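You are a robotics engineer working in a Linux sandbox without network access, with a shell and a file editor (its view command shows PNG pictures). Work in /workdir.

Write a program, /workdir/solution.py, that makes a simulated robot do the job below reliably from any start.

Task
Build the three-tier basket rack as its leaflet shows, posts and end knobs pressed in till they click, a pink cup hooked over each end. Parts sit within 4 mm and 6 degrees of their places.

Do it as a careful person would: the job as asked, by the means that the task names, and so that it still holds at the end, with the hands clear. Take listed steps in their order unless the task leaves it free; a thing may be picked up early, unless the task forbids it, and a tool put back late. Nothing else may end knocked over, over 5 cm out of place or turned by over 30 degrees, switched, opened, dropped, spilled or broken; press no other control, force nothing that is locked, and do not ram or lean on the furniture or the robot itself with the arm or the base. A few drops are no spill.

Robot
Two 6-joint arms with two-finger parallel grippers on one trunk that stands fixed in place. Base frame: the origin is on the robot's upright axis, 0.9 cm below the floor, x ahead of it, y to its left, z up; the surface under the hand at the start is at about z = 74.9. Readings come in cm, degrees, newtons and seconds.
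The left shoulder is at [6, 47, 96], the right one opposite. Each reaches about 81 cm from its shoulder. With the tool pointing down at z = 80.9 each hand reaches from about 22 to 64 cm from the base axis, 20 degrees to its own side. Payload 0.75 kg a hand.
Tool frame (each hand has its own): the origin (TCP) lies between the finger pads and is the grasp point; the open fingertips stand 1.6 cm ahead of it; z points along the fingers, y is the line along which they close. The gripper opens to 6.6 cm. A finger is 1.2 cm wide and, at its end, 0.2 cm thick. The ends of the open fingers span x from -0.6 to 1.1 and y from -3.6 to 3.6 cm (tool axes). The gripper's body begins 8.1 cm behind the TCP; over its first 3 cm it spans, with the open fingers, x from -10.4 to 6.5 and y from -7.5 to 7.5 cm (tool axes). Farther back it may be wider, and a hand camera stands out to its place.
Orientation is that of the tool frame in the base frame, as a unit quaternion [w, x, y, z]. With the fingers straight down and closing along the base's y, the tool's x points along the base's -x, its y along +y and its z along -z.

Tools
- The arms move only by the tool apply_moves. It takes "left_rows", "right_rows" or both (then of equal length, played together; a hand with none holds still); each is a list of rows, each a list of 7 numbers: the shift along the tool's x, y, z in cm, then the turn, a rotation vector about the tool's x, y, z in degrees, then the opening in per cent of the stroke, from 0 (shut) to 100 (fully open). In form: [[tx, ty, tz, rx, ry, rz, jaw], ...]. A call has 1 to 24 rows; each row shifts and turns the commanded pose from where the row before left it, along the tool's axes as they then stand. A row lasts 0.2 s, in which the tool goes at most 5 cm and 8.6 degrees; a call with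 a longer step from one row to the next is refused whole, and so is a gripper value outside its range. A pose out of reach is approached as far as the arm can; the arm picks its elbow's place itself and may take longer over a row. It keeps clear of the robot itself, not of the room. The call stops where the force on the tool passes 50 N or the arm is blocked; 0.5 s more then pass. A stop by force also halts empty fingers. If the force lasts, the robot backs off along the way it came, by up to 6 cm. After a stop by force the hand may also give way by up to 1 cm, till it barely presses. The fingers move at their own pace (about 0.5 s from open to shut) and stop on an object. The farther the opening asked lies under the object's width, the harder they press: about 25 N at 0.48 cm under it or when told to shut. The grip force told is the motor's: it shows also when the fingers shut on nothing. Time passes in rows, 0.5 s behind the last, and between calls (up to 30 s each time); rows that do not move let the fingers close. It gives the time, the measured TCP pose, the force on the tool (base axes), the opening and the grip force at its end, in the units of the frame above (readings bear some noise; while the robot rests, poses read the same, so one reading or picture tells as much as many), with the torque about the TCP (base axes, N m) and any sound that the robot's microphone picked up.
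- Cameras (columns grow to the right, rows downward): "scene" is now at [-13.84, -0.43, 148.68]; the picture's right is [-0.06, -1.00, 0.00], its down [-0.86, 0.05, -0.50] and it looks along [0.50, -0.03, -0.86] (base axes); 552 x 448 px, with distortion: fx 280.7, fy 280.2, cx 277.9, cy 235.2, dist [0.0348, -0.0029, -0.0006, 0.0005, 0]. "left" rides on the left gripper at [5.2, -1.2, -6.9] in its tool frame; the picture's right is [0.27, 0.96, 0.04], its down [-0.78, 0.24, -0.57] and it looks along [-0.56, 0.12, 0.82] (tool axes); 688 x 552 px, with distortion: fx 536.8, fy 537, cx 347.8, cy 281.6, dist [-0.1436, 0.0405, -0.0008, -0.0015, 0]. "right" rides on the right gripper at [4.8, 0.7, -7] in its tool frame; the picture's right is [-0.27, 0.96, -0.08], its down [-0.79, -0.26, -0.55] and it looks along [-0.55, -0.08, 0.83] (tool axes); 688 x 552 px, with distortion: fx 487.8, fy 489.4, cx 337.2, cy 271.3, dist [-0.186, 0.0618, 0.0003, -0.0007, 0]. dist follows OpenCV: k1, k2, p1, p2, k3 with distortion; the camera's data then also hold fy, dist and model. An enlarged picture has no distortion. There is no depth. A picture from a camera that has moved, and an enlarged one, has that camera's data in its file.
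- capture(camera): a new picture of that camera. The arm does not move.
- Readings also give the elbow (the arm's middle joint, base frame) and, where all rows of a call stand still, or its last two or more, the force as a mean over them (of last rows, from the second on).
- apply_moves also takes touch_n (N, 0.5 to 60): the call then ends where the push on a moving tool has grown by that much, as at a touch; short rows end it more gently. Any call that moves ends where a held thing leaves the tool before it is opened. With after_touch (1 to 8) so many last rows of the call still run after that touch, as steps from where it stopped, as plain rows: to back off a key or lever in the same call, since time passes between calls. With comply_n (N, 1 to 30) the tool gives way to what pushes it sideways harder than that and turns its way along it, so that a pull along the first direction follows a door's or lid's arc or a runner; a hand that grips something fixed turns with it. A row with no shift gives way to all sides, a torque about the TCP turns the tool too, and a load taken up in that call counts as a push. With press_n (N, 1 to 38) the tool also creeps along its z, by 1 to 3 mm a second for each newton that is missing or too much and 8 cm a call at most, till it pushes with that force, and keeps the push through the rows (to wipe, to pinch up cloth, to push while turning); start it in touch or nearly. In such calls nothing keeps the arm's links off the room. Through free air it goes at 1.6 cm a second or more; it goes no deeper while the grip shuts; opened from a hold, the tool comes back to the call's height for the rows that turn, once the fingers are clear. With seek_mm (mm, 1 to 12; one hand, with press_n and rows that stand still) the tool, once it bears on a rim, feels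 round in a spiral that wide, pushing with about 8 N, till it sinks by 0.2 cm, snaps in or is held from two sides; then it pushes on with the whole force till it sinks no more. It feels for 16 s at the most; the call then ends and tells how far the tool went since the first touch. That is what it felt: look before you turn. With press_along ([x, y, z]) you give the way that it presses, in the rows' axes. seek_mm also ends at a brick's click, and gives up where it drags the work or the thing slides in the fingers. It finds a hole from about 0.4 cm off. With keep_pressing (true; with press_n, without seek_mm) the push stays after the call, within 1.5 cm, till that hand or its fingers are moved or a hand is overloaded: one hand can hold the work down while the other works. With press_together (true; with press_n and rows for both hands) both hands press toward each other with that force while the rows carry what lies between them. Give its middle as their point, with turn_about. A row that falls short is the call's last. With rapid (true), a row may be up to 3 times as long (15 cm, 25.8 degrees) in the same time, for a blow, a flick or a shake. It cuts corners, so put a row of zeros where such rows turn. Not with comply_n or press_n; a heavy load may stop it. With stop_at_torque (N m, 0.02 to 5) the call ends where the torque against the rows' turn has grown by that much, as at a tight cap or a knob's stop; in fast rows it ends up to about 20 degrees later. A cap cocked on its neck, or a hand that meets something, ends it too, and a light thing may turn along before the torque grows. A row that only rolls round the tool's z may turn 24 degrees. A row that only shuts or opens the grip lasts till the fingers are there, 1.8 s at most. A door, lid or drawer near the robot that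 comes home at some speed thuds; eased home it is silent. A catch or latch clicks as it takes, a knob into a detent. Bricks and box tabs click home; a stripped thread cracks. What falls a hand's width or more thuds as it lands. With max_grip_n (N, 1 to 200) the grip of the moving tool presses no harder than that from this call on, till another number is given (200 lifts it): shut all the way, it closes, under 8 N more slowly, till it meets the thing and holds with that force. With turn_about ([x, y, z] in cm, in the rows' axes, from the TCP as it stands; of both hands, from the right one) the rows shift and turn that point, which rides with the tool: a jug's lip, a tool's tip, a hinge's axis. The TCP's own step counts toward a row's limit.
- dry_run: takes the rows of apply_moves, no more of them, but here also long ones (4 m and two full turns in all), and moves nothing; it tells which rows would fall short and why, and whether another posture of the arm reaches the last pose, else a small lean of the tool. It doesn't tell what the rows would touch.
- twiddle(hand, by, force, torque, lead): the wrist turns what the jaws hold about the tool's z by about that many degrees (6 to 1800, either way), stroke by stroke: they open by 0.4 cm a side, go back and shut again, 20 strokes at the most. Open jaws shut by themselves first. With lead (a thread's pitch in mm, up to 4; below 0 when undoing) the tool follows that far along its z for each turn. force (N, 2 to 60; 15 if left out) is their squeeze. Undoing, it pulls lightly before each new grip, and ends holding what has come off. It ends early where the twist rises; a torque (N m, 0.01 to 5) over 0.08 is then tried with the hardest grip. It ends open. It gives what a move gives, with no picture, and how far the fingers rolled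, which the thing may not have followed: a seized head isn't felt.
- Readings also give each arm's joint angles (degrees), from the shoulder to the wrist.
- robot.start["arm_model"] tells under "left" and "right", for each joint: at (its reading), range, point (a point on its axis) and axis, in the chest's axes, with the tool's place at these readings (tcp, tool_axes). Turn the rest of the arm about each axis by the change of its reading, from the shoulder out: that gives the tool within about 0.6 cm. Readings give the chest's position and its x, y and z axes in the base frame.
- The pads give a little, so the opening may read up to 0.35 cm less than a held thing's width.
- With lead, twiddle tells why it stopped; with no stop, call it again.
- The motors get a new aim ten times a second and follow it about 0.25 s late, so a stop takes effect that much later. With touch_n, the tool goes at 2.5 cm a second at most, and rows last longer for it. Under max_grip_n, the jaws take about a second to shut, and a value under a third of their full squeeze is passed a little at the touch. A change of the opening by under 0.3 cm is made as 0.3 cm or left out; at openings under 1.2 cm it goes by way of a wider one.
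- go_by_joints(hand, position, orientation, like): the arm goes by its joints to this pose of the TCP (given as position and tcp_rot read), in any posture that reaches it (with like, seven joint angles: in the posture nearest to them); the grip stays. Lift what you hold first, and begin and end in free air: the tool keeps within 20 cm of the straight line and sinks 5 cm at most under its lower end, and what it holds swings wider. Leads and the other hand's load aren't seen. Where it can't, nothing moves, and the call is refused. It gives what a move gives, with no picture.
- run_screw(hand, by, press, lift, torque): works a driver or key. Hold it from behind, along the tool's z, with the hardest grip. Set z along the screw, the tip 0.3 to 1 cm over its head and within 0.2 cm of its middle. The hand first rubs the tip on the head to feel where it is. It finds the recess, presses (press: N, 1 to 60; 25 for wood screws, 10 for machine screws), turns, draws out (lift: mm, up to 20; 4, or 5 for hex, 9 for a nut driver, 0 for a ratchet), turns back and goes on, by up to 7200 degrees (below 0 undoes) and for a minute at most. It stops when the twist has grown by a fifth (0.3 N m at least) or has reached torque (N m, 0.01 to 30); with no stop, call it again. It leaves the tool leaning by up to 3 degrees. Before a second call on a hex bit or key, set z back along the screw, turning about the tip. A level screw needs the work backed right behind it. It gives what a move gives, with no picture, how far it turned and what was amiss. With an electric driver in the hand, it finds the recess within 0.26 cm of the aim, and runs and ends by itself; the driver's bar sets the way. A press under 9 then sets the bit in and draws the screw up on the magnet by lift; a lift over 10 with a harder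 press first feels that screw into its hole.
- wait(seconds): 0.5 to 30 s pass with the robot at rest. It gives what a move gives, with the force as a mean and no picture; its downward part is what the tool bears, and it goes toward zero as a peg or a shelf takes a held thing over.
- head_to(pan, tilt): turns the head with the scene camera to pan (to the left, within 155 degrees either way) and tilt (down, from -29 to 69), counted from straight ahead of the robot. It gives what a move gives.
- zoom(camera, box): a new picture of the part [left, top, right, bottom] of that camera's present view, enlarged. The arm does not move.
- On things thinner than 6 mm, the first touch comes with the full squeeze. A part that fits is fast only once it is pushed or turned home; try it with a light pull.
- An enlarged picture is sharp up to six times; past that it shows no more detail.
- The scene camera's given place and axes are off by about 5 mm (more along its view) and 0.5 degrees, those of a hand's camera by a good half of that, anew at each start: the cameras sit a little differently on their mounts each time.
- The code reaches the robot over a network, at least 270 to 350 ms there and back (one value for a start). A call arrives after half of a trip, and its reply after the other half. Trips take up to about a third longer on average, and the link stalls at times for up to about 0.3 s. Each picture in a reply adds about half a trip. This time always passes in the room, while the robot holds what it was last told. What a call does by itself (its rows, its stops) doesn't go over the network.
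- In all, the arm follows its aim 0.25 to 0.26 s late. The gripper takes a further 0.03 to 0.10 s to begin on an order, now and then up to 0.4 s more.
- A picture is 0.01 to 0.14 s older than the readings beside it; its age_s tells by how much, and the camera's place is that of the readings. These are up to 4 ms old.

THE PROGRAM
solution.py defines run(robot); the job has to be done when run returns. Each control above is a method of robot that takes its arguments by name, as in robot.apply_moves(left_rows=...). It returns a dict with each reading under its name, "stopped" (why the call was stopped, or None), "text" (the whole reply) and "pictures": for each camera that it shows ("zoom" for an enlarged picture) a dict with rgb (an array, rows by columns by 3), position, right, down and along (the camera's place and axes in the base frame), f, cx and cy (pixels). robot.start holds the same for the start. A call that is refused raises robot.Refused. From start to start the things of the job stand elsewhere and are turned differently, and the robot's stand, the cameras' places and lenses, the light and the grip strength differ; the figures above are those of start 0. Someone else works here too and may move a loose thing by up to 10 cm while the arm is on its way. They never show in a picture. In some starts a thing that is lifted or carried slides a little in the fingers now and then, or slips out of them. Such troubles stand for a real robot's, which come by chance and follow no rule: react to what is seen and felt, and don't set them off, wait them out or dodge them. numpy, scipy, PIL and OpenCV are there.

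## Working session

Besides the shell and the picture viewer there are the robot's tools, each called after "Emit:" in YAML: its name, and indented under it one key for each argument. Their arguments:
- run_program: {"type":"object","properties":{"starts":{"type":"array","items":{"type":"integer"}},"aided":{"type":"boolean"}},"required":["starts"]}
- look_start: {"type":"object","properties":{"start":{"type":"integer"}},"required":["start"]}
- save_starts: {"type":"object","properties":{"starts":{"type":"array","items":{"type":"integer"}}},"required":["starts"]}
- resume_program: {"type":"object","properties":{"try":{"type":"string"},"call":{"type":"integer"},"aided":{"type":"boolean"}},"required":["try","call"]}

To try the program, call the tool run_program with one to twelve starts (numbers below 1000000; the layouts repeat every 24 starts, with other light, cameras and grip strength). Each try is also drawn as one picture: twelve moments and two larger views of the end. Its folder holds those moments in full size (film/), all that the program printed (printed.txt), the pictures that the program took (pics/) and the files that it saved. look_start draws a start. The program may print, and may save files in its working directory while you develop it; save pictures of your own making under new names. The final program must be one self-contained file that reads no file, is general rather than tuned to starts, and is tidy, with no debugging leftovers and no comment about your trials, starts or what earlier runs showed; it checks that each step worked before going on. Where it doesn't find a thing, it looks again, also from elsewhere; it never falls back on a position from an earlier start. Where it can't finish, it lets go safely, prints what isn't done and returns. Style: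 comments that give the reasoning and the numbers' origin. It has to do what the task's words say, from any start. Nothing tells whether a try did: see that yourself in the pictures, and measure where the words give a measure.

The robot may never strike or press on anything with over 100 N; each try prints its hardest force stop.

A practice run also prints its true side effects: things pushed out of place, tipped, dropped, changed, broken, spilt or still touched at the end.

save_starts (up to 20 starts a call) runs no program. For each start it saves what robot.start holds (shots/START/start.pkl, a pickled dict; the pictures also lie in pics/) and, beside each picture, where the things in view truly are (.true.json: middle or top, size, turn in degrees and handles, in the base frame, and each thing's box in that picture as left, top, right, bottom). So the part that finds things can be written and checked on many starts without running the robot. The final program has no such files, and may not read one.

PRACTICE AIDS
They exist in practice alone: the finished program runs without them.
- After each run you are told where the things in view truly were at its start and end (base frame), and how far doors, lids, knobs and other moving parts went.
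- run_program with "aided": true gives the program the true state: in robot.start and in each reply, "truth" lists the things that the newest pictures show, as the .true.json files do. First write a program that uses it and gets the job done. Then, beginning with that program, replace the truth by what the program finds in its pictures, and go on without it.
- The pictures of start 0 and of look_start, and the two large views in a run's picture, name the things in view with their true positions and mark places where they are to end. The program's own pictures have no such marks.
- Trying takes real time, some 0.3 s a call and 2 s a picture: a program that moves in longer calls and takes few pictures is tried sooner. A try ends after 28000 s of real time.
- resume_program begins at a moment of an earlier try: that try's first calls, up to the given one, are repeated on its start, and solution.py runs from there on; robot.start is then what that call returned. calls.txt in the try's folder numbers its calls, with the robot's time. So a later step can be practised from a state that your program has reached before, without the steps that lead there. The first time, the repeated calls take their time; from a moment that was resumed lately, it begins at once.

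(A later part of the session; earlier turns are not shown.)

```bash
cd /workdir && wc -l src/*.py && ls runs && cat mk && cat exp/devlog.py
```

```text
   176 src/10_geometry.py
   232 src/20_shapes.py
   365 src/30_vision.py
   234 src/40_arm.py
   204 src/45_finding.py
   337 src/50_bench.py
   337 src/60_handling.py
   244 src/70_building.py
  2129 total
003_start0
005_start1
005_start2
005_start3
005_start4
005_start5
005_start7
006_start0
007_start0
008_start0
009_start10
009_start13
009_start16
010_start2
011_start2
012_start2
013_start2
#!/bin/bash
cat /workdir/src/*.py "$@" /workdir/exp/devlog.py > /workdir/solution.py && python3 -c "import solution"


# ---- dev only: record all calls
import pickle as _pk, traceback as _tb, time as _tm
class _Rec:
    def __init__(s,robot):
        s._r=robot; s.start=robot.start; s.Refused=robot.Refused; s.f=open('rec.pkl','wb'); s.n=0; s.dump('start',{},robot.start)
    def dump(s,name,kw,r):
        d=dict(r)
        if d.get('pictures'):
            d['pictures']={k:{**p,'rgb':cv2.imencode('.png',p['rgb'],[cv2.IMWRITE_PNG_COMPRESSION,1])[1]} for k,p in d['pictures'].items()}
        _pk.dump((name,kw,d),s.f); s.f.flush()
    def __getattr__(s,name):
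        def f(**kw):
            s.n+=1
            try: r=getattr(s._r,name)(**kw)
            except s.Refused as e:
                s.dump(name,kw,{'refused':str(e)}); print('   REFUSED',name,str(e)[:200]); raise
            if r.get('heard') and r['heard']!='snap': print('   HEARD',r['heard'])
            s.dump(name,kw,r); return r
        return f
_run=run; _print=print
def print(*a,**k): _print('%4d'%REC.n,*a,**k,flush=True)
def run(robot):
    global REC
    np.set_printoptions(precision=2,suppress=True,linewidth=200,legacy='1.25')
    REC=_Rec(robot); t0=_tm.time()
    import sys
    out=sys.stdout; sys.stdout=open('log.txt','w')
    try: _run(REC)
    except Exception: _tb.print_exc(file=sys.stdout); _print('CRASH',file=out)
    finally:
        try: REC.zoom(camera='scene',box=[196,160,356,300])
        except Exception: pass
        print('real',round(_tm.time()-t0),'cpu',round(_tm.process_time()))
        sys.stdout.close(); sys.stdout=out; _print(open('log.txt').read()[-160:])
```

```bash
cd /workdir && cat src/10_geometry.py src/20_shapes.py
```

```text
import collections
import contextlib
import copy
import functools
import itertools

import cv2
import numpy as np
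from scipy import ndimage
from scipy.spatial import ConvexHull
from scipy.spatial.transform import Rotation

# ----------------------------------------------------------------------------
# Geometry. Lengths are in cm, angles in degrees, poses are 4 x 4 matrices.
# ----------------------------------------------------------------------------

X, Y, Z = np.eye(3)
norm = np.linalg.norm


def unit(v):
    v = np.asarray(v, float)
    return v / np.maximum(norm(v, axis=-1, keepdims=True), 1e-12)


def turn(vector):
    """The rotation matrix of a rotation vector."""
    return cv2.Rodrigues(np.radians(np.asarray(vector, float)))[0]


def turn_of(R):
    return Rotation.from_matrix(R[:3, :3]).as_rotvec(degrees=True)


def angle(a, b):
    return float(np.degrees(np.arctan2(norm(np.cross(a, b)), np.dot(a, b))))


def swing(a, b):
    """The shortest rotation that takes direction a to direction b."""
    return turn(unit(np.cross(a, b)) * angle(a, b))


def heading(v):
    return float(np.degrees(np.arctan2(v[1], v[0])))


def toward(degrees):
    return np.array([np.cos(np.radians(degrees)), np.sin(np.radians(degrees)), 0.0])


def wrap(degrees, period=360.0):
    return (degrees + period / 2) % period - period / 2


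def pose(p=(0, 0, 0), R=None):
    T = np.eye(4)
    T[:3, 3] = p
    if R is not None:
        T[:3, :3] = R
    return T


def raised(T, height):
    return pose(height * Z) @ T


def spun(degrees):
    return pose(R=turn(Z * degrees))


def inv(T):
    return pose(-T[:3, :3].T @ T[:3, 3], T[:3, :3].T)


def put(T, points):
    return np.asarray(points, float) @ T[:3, :3].T + T[:3, 3]


def nudge(v):
    """The pose of a shift v[:3] and a rotation vector v[3:]."""
    return pose(v[:3], turn(v[3:6]))


def gap(A, B):
    """The six numbers v with B = A @ nudge(v)."""
    D = inv(A) @ B
    return np.r_[D[:3, 3], turn_of(D)]


def between(A, B, pace):
    """Poses on the straight way from A up to B, at most pace cm and 7 degrees apart."""
    step = gap(A, B)
    count = int(max(norm(step[:3]) / pace, norm(step[3:]) / 7)) + 1
    return [A @ nudge(step * (i + 1) / count) for i in range(count)]


def squared(M):
    """The rotation nearest to a matrix whose entries were rounded."""
    u, _, v = np.linalg.svd(M)
    return u @ v


def ring(radius, z, count=24, centre=(0, 0)):
    a = np.arange(count) * 2 * np.pi / count
    return np.c_[centre[0] + radius * np.cos(a), centre[1] + radius * np.sin(a), np.full(count, float(z))]


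def corners(xs, ys, zs):
    return np.array(list(itertools.product(xs, ys, zs)), float)


def skin(points, spacing):
    """Points all over the hull of the given ones, about spacing apart."""
    out = [points]
    for a, b, c in points[ConvexHull(points).simplices]:
        n = int(1.5 * max(norm(b - a), norm(c - a), norm(c - b)) / spacing) + 1
        u, v = np.array([(i, j) for i in range(n + 1) for j in range(n + 1 - i)]).T[..., None] / n
        out.append(a + u * (b - a) + v * (c - a))
    out = np.vstack(out)
    return out[np.unique(np.round(out / spacing), axis=0, return_index=True)[1]]


class Convex:
    """A convex piece of a thing, for outlines, lines of sight and clearances."""

    def __init__(self, points, planes=None):
        self.points = np.asarray(points, float)
        if planes is None:
            planes = np.unique(ConvexHull(self.points).equations.round(5), axis=0)
        self.planes = planes
        self.centre = (self.points.max(0) + self.points.min(0)) / 2
        self.radius = norm(self.points - self.centre, axis=1).max()

    def at(self, T):
        normals = self.planes[:, :3] @ T[:3, :3].T
        return Convex(put(T, self.points), np.c_[normals, self.planes[:, 3] - normals @ T[:3, 3]])

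    def distance(self, points):
        """Below 0 inside; outside it never exceeds the true distance."""
        return (points @ self.planes[:, :3].T + self.planes[:, 3]).max(axis=-1)

    def hides(self, eye, points, margin):
        """Which lines of sight cross the piece when it is grown by margin."""
        a = self.planes[:, :3] @ eye + self.planes[:, 3] - margin
        b = (points - eye) @ self.planes[:, :3].T
        t = -a / np.where(abs(b) < 1e-9, 1e-9, b)
        enter = np.where(b <= -1e-9, t, 0.0).max(axis=1)
        leave = np.where(b > -1e-9, t, 1.0).min(axis=1)
        return np.maximum(enter, 0.0) < np.minimum(leave, 1.0)


class Patch:
    """A low obstacle of any outline, given as a mask on a grid of points."""

    def __init__(self, grid, mask):
        self.origin, self.step = grid[0, 0], grid[1, 0, 0] - grid[0, 0, 0]
        self.map = (ndimage.distance_transform_edt(~mask) - ndimage.distance_transform_edt(mask)) * self.step
        self.centre, self.radius = self.origin, np.inf

    def distance(self, points):
        cells = ((points - self.origin)[:, :2] / self.step).T
        beside = ndimage.map_coordinates(self.map, cells, order=1, mode="nearest")
        return np.maximum(beside, points[:, 2] - self.origin[2])


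def hidden(pieces, eye, points, margin):
    out = np.zeros(len(points), bool)
    rays = unit(points - eye)
    for piece in pieces:
        near = ~out & (norm(np.cross(rays, piece.centre - eye), axis=1) < piece.radius + 2 * abs(margin))
        if near.any():
            out[near] = piece.hides(eye, points[near], margin)
    return out


# ----------------------------------------------------------------------------
# Shapes. The measures are those of the kit at its nominal size, taken from
# close-up pictures; the kit at hand is a few per cent larger or smaller.
# ----------------------------------------------------------------------------


def tint_of(colour):
    """Weights of red, green and blue that rise with a colour's strength and, less, with its light."""
    return (unit(np.array(colour, float) - np.mean(colour)) + 0.1).astype(np.float32)


def strokes(path, spacing):
    """Evenly spaced points along a polyline, with its direction there."""
    path = np.asarray(path, float)
    legs = np.diff(path, axis=0)
    ends = np.r_[0, np.cumsum(norm(legs, axis=1))]
    count = max(1, int(round(ends[-1] / spacing)))
    at = (np.arange(count) + 0.5) * ends[-1] / count
    leg = np.searchsorted(ends, at) - 1
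    along = unit(legs[leg])
    return path[leg] + along * (at - ends[leg])[:, None], along


class Shape:
    """Convex pieces, and the edges that a camera sees of them.

    Edges are the outlines of the pieces in self.outlined and the borders of
    the faces that look up, which the room's light makes the brightest.
    """

    tint = None
    spacing = 0.2
    turns = (0, 180)  # the turns about its z that leave it as it is

    def __init__(self, kind, scale, pieces, outlined):
        self.kind, self.scale = kind, scale
        self.pieces = [Convex(np.asarray(points) * scale) for points in pieces]
        self.outlined = [Convex(np.asarray(points) * scale) for points in outlined]
        self.borders = []
        self.points = np.vstack([piece.points for piece in self.pieces])
        self.middle = (self.points.max(0) + self.points.min(0)) / 2
        self.radius = norm(self.points - self.middle, axis=1).max()

    def cloud(self):
        return np.vstack([skin(piece.points, max(0.5, self.radius / 12)) for piece in self.pieces])

    def border(self, path, spacing, closed=False):
        """Adds the border of a face that looks up; the face lies to the path's left."""
        path = np.asarray(path, float) * self.scale
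        points, along = strokes(np.vstack([path, path[:1]]) if closed else path, spacing)
        self.borders.append((points, along, np.cross(along, Z)))

    def edges(self, eye):
        out = [tuple(a[(eye - border[0])[:, 2] > 0.5] for a in border) for border in self.borders]
        for piece in self.outlined:
            local = (piece.points - eye) @ swing(Z, unit(piece.centre - eye) + [1e-6, 0, 0])
            flat = (1000 * local[:, :2] / np.maximum(local[:, 2:], 0.2)).astype(np.float32)
            order = cv2.convexHull(flat, returnPoints=False).ravel()
            points, along = strokes(piece.points[np.r_[order, order[0]]], self.spacing)
            outward = unit(np.cross(along, points - eye))
            outward[((points - piece.centre) * outward).sum(1) < 0] *= -1
            # Where pieces overlap in the picture there is little contrast.
            others = [other for other in self.outlined if other is not piece]
            keep = ~hidden(others, eye, eye + 3 * (points - eye), 0.02)
            out.append((points[keep], along[keep], outward[keep]))
        return tuple(np.vstack(column) for column in zip(*out))


def pinch(point, across, tilt, ahead=0.0):
    """The tool's pose that closes along across on a point that lies so far ahead of the TCP.

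    Untilted, it points down. The middle of the pads lies 3 mm to the TCP's +x.
    """
    R = turn(across * tilt) @ np.c_[np.cross(across, -Z), across, -Z]
    return pose(np.asarray(point) - R @ [0.3, 0, ahead], R)


def wall_grips(spots, scale, depth):
    """Grips, each with a cost, on a thin wall at spots (cost, point on its top edge, its normal)."""
    return [(cost + (tilt / 60) ** 2, pinch(np.multiply(point, scale) - depth * Z, side * normal, tilt, 0.5))
            for cost, point, normal in spots for side in (1, -1) for tilt in range(-48, 49, 8)]


def lathe(profile):
    return np.vstack([ring(radius, z) for radius, z in profile])


class Basket(Shape):
    """Origin in the middle of the top, x along the long walls."""

    COLOURS = {"purple": (110, 105, 180), "green": (60, 140, 105), "blue": (65, 125, 175)}
    SOCKETS = [(10, 7), (-10, 7), (-10, -7), (10, -7)]
    SLOTS = (-3.33, 3.33)

    def __init__(self, kind, scale):
        height = 4.8 if kind == "purple" else 4.0
        pieces = [corners((-10, 10), (-7, 7), (-4.0, -3.75))]
        pieces += [corners((-9, 9), (y - 0.15, y + 0.15), (-4, 0)) for y in (-7, 7)]
        pieces += [corners((x - 0.15, x + 0.15), (-6, 6), (-4, 0)) for x in (-10, 10)]
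        pieces += [np.vstack([ring(1.25, z, 12, at) for z in (0, -height)]) for at in self.SOCKETS]
        super().__init__(kind, scale, pieces, [])
        self.tint = tint_of(self.COLOURS[kind])
        self.height, self.girth = height * scale, 0.3 * scale
        self.sockets = np.c_[self.SOCKETS, np.zeros(4)] * scale
        for at in self.SOCKETS:
            self.border(ring(1.25, 0, 48, at), 0.25, closed=True)
            self.border(ring(0.75, -0.05, 48, at)[::-1], 0.3, closed=True)
        for side in (-1, 1):
            for face in (-1, 1):
                ends = side * face * np.array([1, -1])
                self.border([(8.6 * e, side * (7 + 0.15 * face), 0) for e in ends], 0.45)
                self.border([(side * (10 + 0.15 * face), -5.6 * e, 0) for e in ends], 0.45)

    def grips(self):
        """The nearer to the middle the less it droops; the ribs on the long walls are left free."""
        return wall_grips([((x / 8) ** 2, (x, 7, 0), Y) for x in (-6, 0, 6)]
                          + [(0.2 + (y / 8) ** 2, (10, y, 0), X) for y in (-4, -2, 0, 2, 4)], self.scale, 1.4)


class Divider(Shape):
    """Origin in the middle, x along its length, z up."""

    tint = tint_of((165, 150, 45))
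    spacing = 0.25

    def __init__(self, scale):
        plate = corners((-6.8, 6.8), (-0.15, 0.15), (-1.9, 1.9))
        super().__init__("divider", scale, [plate], [plate])
        self.girth = 0.3 * scale

    def grips(self):
        return wall_grips([((x / 6) ** 2, (x, 0, 1.9), Y) for x in (0, 2, 4)], self.scale, 0.8)

    def buried(self, points):
        return (points[:, 2] < -0.7) & (abs(points[:, 0]) < 4.5)


class Pegged(Shape):
    """A post or a knob. Origin where it bears on the socket, the peg below it."""

    PEG = [(0.55, -1.4), (0.7, -1.2), (0.7, 0.1)]
    LENGTHS = {"long post": 7.0, "short post": 4.8}
    turns = range(0, 360, 15)

    def __init__(self, kind, scale):
        if kind == "knob":
            length = 2.0
            profiles = [[(1.25, 0), (1.25, 1.05), (1.16, 1.5), (0.8, 1.83), (0.1, 2.0)]]
        else:
            length = self.LENGTHS[kind]
            profiles = [[(1.2, 0), (1.2, 0.3), (1.0, 0.5)], [(1.01, 0.1), (1.01, length)],
                        [(0.7, length - 0.1), (0.7, length + 1.0), (0.43, length + 1.4)]]
        pieces = [lathe(profile) for profile in [self.PEG] + profiles]
        super().__init__(kind, scale, pieces, pieces)
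        self.spacing = 0.12 if kind == "knob" else 0.18
        self.length = length * scale
        self.girth = (2.5 if kind == "knob" else 2.0) * scale

    def buried(self, points):
        return points[:, 2] < -0.01

    def grips(self):
        """From above on a standing one; one that lies leaves room only for the fingers' very ends."""
        if self.kind == "knob":
            spots = [(0.0, 0.95, 0.9), (0.1, 0.85, 1.15)]
        else:
            spots = [(0.0, self.length - 1.4, 0.5), (0.2, self.length - 1.6, 1.1), (0.3, self.length - 2.8, 1.1)]
        return [(cost + min((tilt / 70) ** 2, abs(tilt) / 100), pinch([0, 0, z], Y, tilt, ahead))
                for cost, z, ahead in spots for tilt in range(-104, 105, 8)]


def rounded(a, b, radius, z):
    """A rectangle with round corners, from its +x side round against the clock."""
    return np.array([np.array([sx * (a - radius), sy * (b - radius), z]) + radius * toward(90 * k + step)
                     for k, (sx, sy) in enumerate([(1, 1), (-1, 1), (-1, -1), (1, -1)])
                     for step in (0, 30, 60, 90)])


class Cup(Shape):
    """Origin in the middle of the rim, the hook toward +x."""

    tint = tint_of((165, 90, 120))
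    spacing = 0.3
    turns = (0,)

    def __init__(self, scale):
        pieces = [corners((x - 0.1, x + 0.1), (-4.0, 4.0), (-5.1, 0)) for x in (-2.3, 2.3)]
        pieces += [corners((-2.2, 2.2), (y - 0.1, y + 0.1), (-5.1, 0)) for y in (-4.1, 4.1)]
        pieces += [corners((-2.1, 2.1), (-3.9, 3.9), (-5.2, -5.0)), corners((2.2, 3.2), (-2.5, 2.5), (0.07, 0.27)),
                   corners((3.0, 3.2), (-2.5, 2.5), (-1.4, 0.27))]
        body = np.vstack([rounded(2.4, 4.2, 0.58, z) for z in (0, -4.9)] + [rounded(2.15, 3.95, 0.4, -5.2)])
        super().__init__("cup", scale, pieces, [body])
        self.girth = 0.19 * scale
        for inset, way in ((0.0, 1), (0.19, -1)):
            a = 2.4 - inset
            self.border(np.vstack([(a, 2.5, 0), rounded(a, 4.2 - inset, 0.58 - inset, 0), (a, -2.5, 0)])[::way], 0.3)
        self.border([(3.18, -2.5, 0.27), (3.18, 2.5, 0.27), (2.2, 2.5, 0.27), (2.2, -2.5, 0.27)], 0.2, closed=True)

    def grips(self):
        return wall_grips([(0.0, (-2.3, 0, 0), X)] + [(0.1, (-2.3, y, 0), X) for y in (-2, 2)]
                          + [(0.15, (x, y, 0), Y) for x in (-0.6, 0) for y in (-4.1, 4.1)], self.scale, 1.0)


class Fingers(Shape):
    """The two black fingers at an opening, in the tool's axes."""

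    tint = np.float32([-0.45, -0.45, -0.45])
    spacing = 0.14

    def __init__(self, width):
        blade = np.vstack([corners((0.02, 1.0), (-0.09, 0.07), [1.6]), corners((-2.09, 2.21), (0.49, 2.67), [-4.4])])
        root = np.vstack([corners((-1.8, 2.0), (0.4, 2.3), [-3.4]), corners((-2.6, 3.1), (0.5, 3.0), (-4.9, -6.2)),
                          corners((-2.0, 2.0), (0.5, 2.7), [-8.1])])
        pieces = [(points + Y * width / 2) * [1, side, 1] for points in (blade, root) for side in (-1, 1)]
        super().__init__("fingers", 1.0, pieces, pieces[:2])

    def edges(self, eye):
        edges = super().edges(eye)
        return tuple(column[edges[0][:, 2] > -2.8] for column in edges)


class Verge(Shape):
    """A straight edge along y, where the bright table (on its -x side) ends."""

    tint = np.float32([0.45, 0.45, 0.45])

    def __init__(self, length):
        super().__init__("verge", 1.0, [corners((-1, 1), (-length / 2, length / 2), (-0.1, 0))], [])
        self.border([(0, -length / 2, 0), (0, length / 2, 0)], length / 150)
```

```bash
cd /workdir && cat src/30_vision.py
```

```text
# ----------------------------------------------------------------------------
# Vision. Everything is measured the same way: a shape's edges are drawn into
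# the pictures, and the poses are shifted till they lie on the edges seen there.
# ----------------------------------------------------------------------------

# Neighbouring samples of one edge err together, so each is trusted to 2 pixels
# only, although an edge is found to about a quarter of a pixel.
EDGE_SIGMA = 2.0


class Frame:
    """An uncertain pose within a parent frame (None: the world)."""

    effects = np.eye(6)

    def __init__(self, T, spread=None, parent=None):
        self.parent = parent
        self.expect(T, spread)

    def expect(self, T, spread=None):
        """spread: six standard deviations or a covariance, in own axes; None fixes the pose."""
        self.T, self.prior = T.copy(), T.copy()
        self.cov = self.info = None
        if spread is not None:
            spread = np.asarray(spread, float)
            self.cov = np.diag(spread ** 2) if spread.ndim == 1 else spread
            self.info = np.linalg.inv(self.cov)

    @property
    def world(self):
        return self.T if self.parent is None else self.parent.world @ self.T

    def chain(self):
        return [self] + (self.parent.chain() if self.parent else [])

    @property
    def unknown(self):
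        return self

    def lack(self):
        return gap(self.T, self.prior)

    def move(self, step):
        self.T = self.T @ nudge(step)


class Flaws:
    """Small unknown errors that several frames share."""

    def __init__(self, spread):
        self.values, self.cov = np.zeros(len(spread)), np.diag(np.square(spread))
        self.info = np.linalg.inv(self.cov)

    def lack(self):
        return -self.values

    def move(self, step):
        self.values = self.values + step


class Flawed(Frame):
    """A frame that flaws move off its reading; effects (6 rows) tells how."""

    def __init__(self, reading, flaws, effects, parent=None):
        self.reading, self.flaws, self.effects, self.parent = reading, flaws, effects, parent

    @property
    def T(self):
        return self.reading @ nudge(self.effects @ self.flaws.values)

    @property
    def unknown(self):
        return self.flaws


class Thing(Frame):
    """A frame with a shape."""

    def __init__(self, shape, T, spread=None, parent=None):
        super().__init__(T, spread, parent)
        self.shape = shape
        self.sunk = False  # it stands in its wooden holder, which hides its foot
        self.fitted = False  # it has become a part of the rack
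        self._placed = (None, None, None)

    @property
    def pieces(self):
        T = self.world
        if self._placed[0] is not self.shape or not np.array_equal(T, self._placed[1]):
            self._placed = (self.shape, T.copy(), [piece.at(T) for piece in self.shape.pieces])
        return self._placed[2]

    @property
    def middle(self):
        return put(self.world, self.shape.middle)


class Picture(Frame):
    """A picture; as a frame it is its camera (x right, y down, z along the view)."""

    def __init__(self, data, camera=None, grey=None):
        axes = squared(np.array([data["right"], data["down"], data["along"]]).T)
        super().__init__(pose() if camera else pose(data["position"], axes), parent=camera)
        raw = data["rgb"].astype(np.float32)
        self.rgb = cv2.GaussianBlur(raw, (0, 0), 0.7)
        self.size = np.array(raw.shape[1::-1])
        self.f = np.array([data["f"], data.get("fy", data["f"])])
        self.c = np.array([data["cx"], data["cy"]])
        self.dist = np.array(data.get("dist", np.zeros(5)), float)
        self.grain = max(0.5, 1.5 * float(np.median(abs(raw - self.rgb))))
        self.grey = grey  # the bare table's colour in this camera
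        self._slopes = {}

    def detached(self):
        """Takes the picture off its camera, so that it keeps its pose when the arm moves on."""
        T, self.parent = self.world, None
        self.expect(T, [0.05, 0.05, 0.05, 0.15, 0.15, 0.15])
        return self

    def hsv(self):
        """Hue, strength and light, with the table's grey as white, which undoes the colour cast."""
        return cv2.split(cv2.cvtColor(self.rgb / np.float32(self.grey), cv2.COLOR_RGB2HSV))

    def project(self, local):
        """Pixels of points in the camera's axes, by OpenCV's lens model."""
        x = local[..., :2] / np.maximum(local[..., 2:], 0.3)
        u, v = x[..., :1], x[..., 1:]
        r2 = np.minimum(u * u + v * v, 1.6)
        k1, k2, p1, p2, _ = self.dist
        skew = np.concatenate([2 * p1 * u * v + p2 * (r2 + 2 * u * u), p1 * (r2 + 2 * v * v) + 2 * p2 * u * v], -1)
        return (x * (1 + k1 * r2 + k2 * r2 * r2) + skew) * self.f + self.c

    def pixels(self, points):
        return self.project(put(inv(self.world), points))

    def rays(self, uv):
        K = np.array([[self.f[0], 0, self.c[0]], [0, self.f[1], self.c[1]], [0, 0, 1]])
        x = cv2.undistortPoints(np.array(uv, float).reshape(-1, 1, 2), K, self.dist).reshape(-1, 2)
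        return unit(np.c_[x, np.ones(len(x))]) @ self.world[:3, :3].T

    def at_height(self, uv, z):
        rays, eye = self.rays(uv), self.world[:3, 3]
        return eye + rays * (z - eye[2]) / rays[:, 2:]

    def shows(self, uv, border=4):
        return ((uv > border) & (uv < self.size - 1 - border)).all(axis=-1)

    def colours(self, uv):
        uv = np.asarray(uv, np.float32)
        grid = uv.reshape(len(uv), -1, 2)
        return cv2.remap(self.rgb, grid, None, cv2.INTER_LINEAR,
                         borderMode=cv2.BORDER_REPLICATE).reshape(*uv.shape[:-1], 3)

    def per_cm(self, point):
        return self.f[0] / max(put(inv(self.world), point)[2], 5.0)

    def slopes(self, tint):
        """Edge directions at half size, all clear edges counting alike.

        With a tint they point to where that colour fades. Without, either side
        may be the brighter one, so the angle is doubled.
        """
        key = None if tint is None else tuple(tint)
        if key not in self._slopes:
            image = cv2.GaussianBlur(self.rgb if tint is None else self.rgb @ tint, (0, 0), 1.1)
            gx, gy = (cv2.Sobel(image, cv2.CV_32F, *d) / 8 for d in ((1, 0), (0, 1)))
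            floor = 0.5 + 0.4 * self.grain
            if tint is None:
                field = np.dstack([(gx * gx - gy * gy).sum(2), 2 * (gx * gy).sum(2)])
                field /= ((gx * gx + gy * gy).sum(2) + 3 * floor ** 2)[..., None]
            else:
                field = -np.dstack([gx, gy]) / (np.hypot(gx, gy) + floor)[..., None]
            self._slopes[key] = np.ascontiguousarray(cv2.GaussianBlur(field, (0, 0), 0.8)[::2, ::2])
        return self._slopes[key]


class Sight:
    """The edges of one thing as one picture should show them."""

    def __init__(self, picture, thing, screens=()):
        self.picture, self.thing = picture, thing
        self.screens = [other for other in screens if other is not thing]
        self.support, self.count = 0.0, 0

    @property
    def tolerance(self):
        """The miss in pixels that still counts as a match; the shapes are good to about 0.4 mm."""
        return float(np.clip(0.04 * self.picture.per_cm(self.thing.middle), 1.3, 2.0))

    def draw(self, T=None, border=4):
        picture = self.picture
        T = self.thing.world if T is None else T
        eye = picture.world[:3, 3]
        points, along, outward = self.thing.shape.edges(put(inv(T), eye))
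        M = inv(picture.world) @ T
        uv = picture.project(put(M, points))
        keep = picture.shows(uv, border) & (put(M, points)[:, 2] > 1.5)
        if self.thing.sunk:
            keep &= ~self.thing.shape.buried(points)
        ray = unit(put(T, self.thing.shape.middle) - eye)
        pieces = [piece for other in self.screens
                  if norm(np.cross(ray, other.middle - eye)) < other.shape.radius + 1.5 * self.thing.shape.radius
                  for piece in other.pieces]
        # The line of sight ends 3 mm short, so that a thing is not hidden by what it merely touches.
        world = put(T, points[keep])
        keep[keep] = ~hidden(pieces, eye, world + 0.3 * unit(eye - world), 0.06)
        self.points, self.uv = points[keep], uv[keep]
        tangent = unit(picture.project(put(M, self.points + 0.01 * along[keep])) - self.uv)
        self.normal = np.c_[tangent[:, 1], -tangent[:, 0]]
        out = picture.project(put(M, self.points + 0.01 * outward[keep])) - self.uv
        self.normal[(out * self.normal).sum(1) < 0] *= -1
        return len(self.points)

    def scores(self, reach, field):
        """How well the drawn edges match at each shift (in steps of 2 pixels) up to reach.

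        field holds the picture's slopes and, as a third layer or not at all, where it has the thing's colour.
        """
        r = int(reach / 2) + 1
        cells, inner = (np.round((self.uv - k * self.normal) / 2).astype(int) for k in (0, 2))
        low, high = cells.min(0) - 2, cells.max(0) + 3
        n = self.normal
        if self.thing.shape.tint is None:
            n = np.c_[n[:, 0] ** 2 - n[:, 1] ** 2, 2 * n[:, 0] * n[:, 1]]
        template = np.zeros((*(high - low)[::-1], field.shape[2]), np.float32)
        np.add.at(template[..., :2], tuple((cells - low).T[::-1]), n)
        np.add.at(template[..., 2:], tuple((inner - low).T[::-1]), 0.6)
        window = cv2.warpAffine(field, np.c_[np.eye(2), r - low], tuple(int(v) for v in high - low + 2 * r),
                                flags=cv2.INTER_NEAREST)
        _, score, _, at = cv2.minMaxLoc(cv2.matchTemplate(window, template, cv2.TM_CCORR))
        return score / (len(cells) + 10), 2.0 * (np.array(at) - r)

    def slide(self, reach_cm, poses=(None,)):
        """Finds the thing roughly: the best of the poses, slid about in the picture."""
        reach = reach_cm * self.picture.per_cm(self.thing.middle)
        best = (0.0, None, None)
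        for T in poses:
            if self.draw(T, border=-reach / 2) < 12:
                continue
            score, shift = self.scores(reach, self.picture.slopes(self.thing.shape.tint))
            if score > best[0]:
                best = (score, T, shift)
        score, T, shift = best
        if shift is None:
            self.points = self.points[:0]
        else:
            self.draw(T, border=-reach / 2)
            self.found, self.weight = self.uv + shift, np.ones(len(self.uv))
        return score, T

    def snap(self, reach):
        """Finds each edge sample's edge within reach pixels along its normal."""
        if not self.draw():
            return
        steps = np.arange(-reach - 1, reach + 1.01, 0.5)
        line = self.uv[:, None] + steps[None, :, None] * self.normal[:, None]
        side = 1.5 * self.normal[:, None, ::-1] * [1, -1]
        colours = sum(self.picture.colours(line + k * side) for k in (-1, 0, 1)) / 3
        fall = colours[:, :-2] - colours[:, 2:]
        tint = self.thing.shape.tint
        fall = norm(fall, axis=2) / 1.4 if tint is None else fall @ tint
        before, here, after, steps = fall[:, :-2], fall[:, 1:-1], fall[:, 2:], steps[2:-2]
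        least = 0.6 + 0.6 * self.picture.grain
        peaks = np.where((here >= before) & (here > after) & (here > least), here, 0.0)
        # The root keeps a strong edge nearby from outbidding the thing's own, weaker one.
        pick = np.arange(len(peaks)), (np.sqrt(peaks) * np.exp(-0.5 * (steps / reach) ** 2)).argmax(1)
        bend = np.minimum(before[pick] - 2 * here[pick] + after[pick], -1e-6)
        offset = steps[pick[1]] + 0.25 * np.clip((before[pick] - after[pick]) / bend, -1, 1)
        self.found = self.uv + offset[:, None] * self.normal
        self.weight = np.minimum(peaks[pick] / (3 * least), 1.0)

    def misses(self):
        """Each sample's miss in pixels, its place in the world and the miss's gradient there."""
        world = put(self.thing.world, self.points)
        uv = self.picture.pixels(world[None] + np.vstack([np.zeros(3), 0.01 * np.eye(3)])[:, None])
        miss = ((uv - self.found) * self.normal).sum(2)
        return miss[0], world, (miss[1:] - miss[0]).T / 0.01


def unknowns(sights):
    found = dict.fromkeys(frame.unknown for s in sights for frame in s.thing.chain() + s.picture.chain())
    return [unknown for unknown in found if unknown.info is not None]


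def adjust(sights, tolerance, rounds=3):
    """Robust Gauss-Newton steps on all that is uncertain behind the sights."""
    slots, size = {}, 0
    for unknown in unknowns(sights):
        slots[unknown] = slice(size, size + len(unknown.info))
        size += len(unknown.info)
    for _ in range(rounds if size else 0):
        A, b = np.zeros((size, size)), np.zeros(size)
        for unknown, slot in slots.items():
            A[slot, slot] = unknown.info
            b[slot] = unknown.info @ unknown.lack()
        for sight in sights:
            if not len(sight.points):
                continue
            miss, world, slope = sight.misses()
            J = np.zeros((len(miss), size))
            for sign, chain in ((1, sight.thing.chain()), (-1, sight.picture.chain())):
                for frame in chain:
                    if frame.unknown in slots:
                        W = frame.world
                        moment = np.radians(np.cross(world - W[:3, 3], slope))
                        own = np.c_[slope @ W[:3, :3], moment @ W[:3, :3]]
                        J[:, slots[frame.unknown]] += sign * own @ frame.effects
            weight = sight.weight / (1 + (miss / tolerance) ** 2) ** 2 / EDGE_SIGMA ** 2
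            A += J.T @ (J * weight[:, None])
            b -= J.T @ (miss * weight)
        cov = np.linalg.inv(A)
        step = cov @ b
        for unknown, slot in slots.items():
            unknown.move(step[slot])
            unknown.cov = cov[slot, slot]


def refine(sights, reaches=(7, 4, 2.5, 2.5)):
    """Fits the sights' frames, and notes the share of each sight's edges that was found."""
    for reach in reaches:
        for sight in sights:
            sight.snap(reach)
        adjust(sights, 0.6 * reach)
    for sight in sights:
        sight.count = len(sight.points)
        if sight.count:
            # Without a tint any edge counts, and grain alone makes faint ones: these count less.
            worth = sight.weight if sight.thing.shape.tint is None else np.minimum(2 * sight.weight, 1)
            sight.support = float(np.mean(worth * (abs(sight.misses()[0]) < sight.tolerance)))


def support(sights):
    return sum(s.support * s.count for s in sights) / (sum(s.count for s in sights) + 5)


def locate(sights, reach_cm, tries=10, enough=0.88):
    """Fits from several first guesses, drawn from the frames' spreads, and keeps the best.

    One fit alone can settle a little way along a wall, where most edges still match.
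    """
    frames = unknowns(sights)
    first = [frame.T.copy() for frame in frames]
    dice = np.random.default_rng(1)
    best = (-np.inf, first)
    for attempt in range(tries):
        for frame, T in zip(frames, first):
            scatter = np.linalg.cholesky(np.linalg.inv(frame.info)) @ dice.normal(size=6)
            frame.T = T @ nudge(scatter * (attempt > 1))
        if attempt:
            for sight in sights:
                sight.slide(reach_cm)
            adjust(sights, 200.0)
        refine(sights, (12, 8, 5, 3) if attempt else (6, 4, 3))
        share = support(sights)
        strain = sum(gap(f.prior, f.T) @ f.info @ gap(f.prior, f.T) for f in frames)
        if share - 0.002 * strain > best[0]:
            best = (share - 0.002 * strain, [frame.T.copy() for frame in frames])
        if best[0] > enough:
            break
    for frame, T in zip(frames, best[1]):
        frame.T = T
    refine(sights, (3, 2.5))
```

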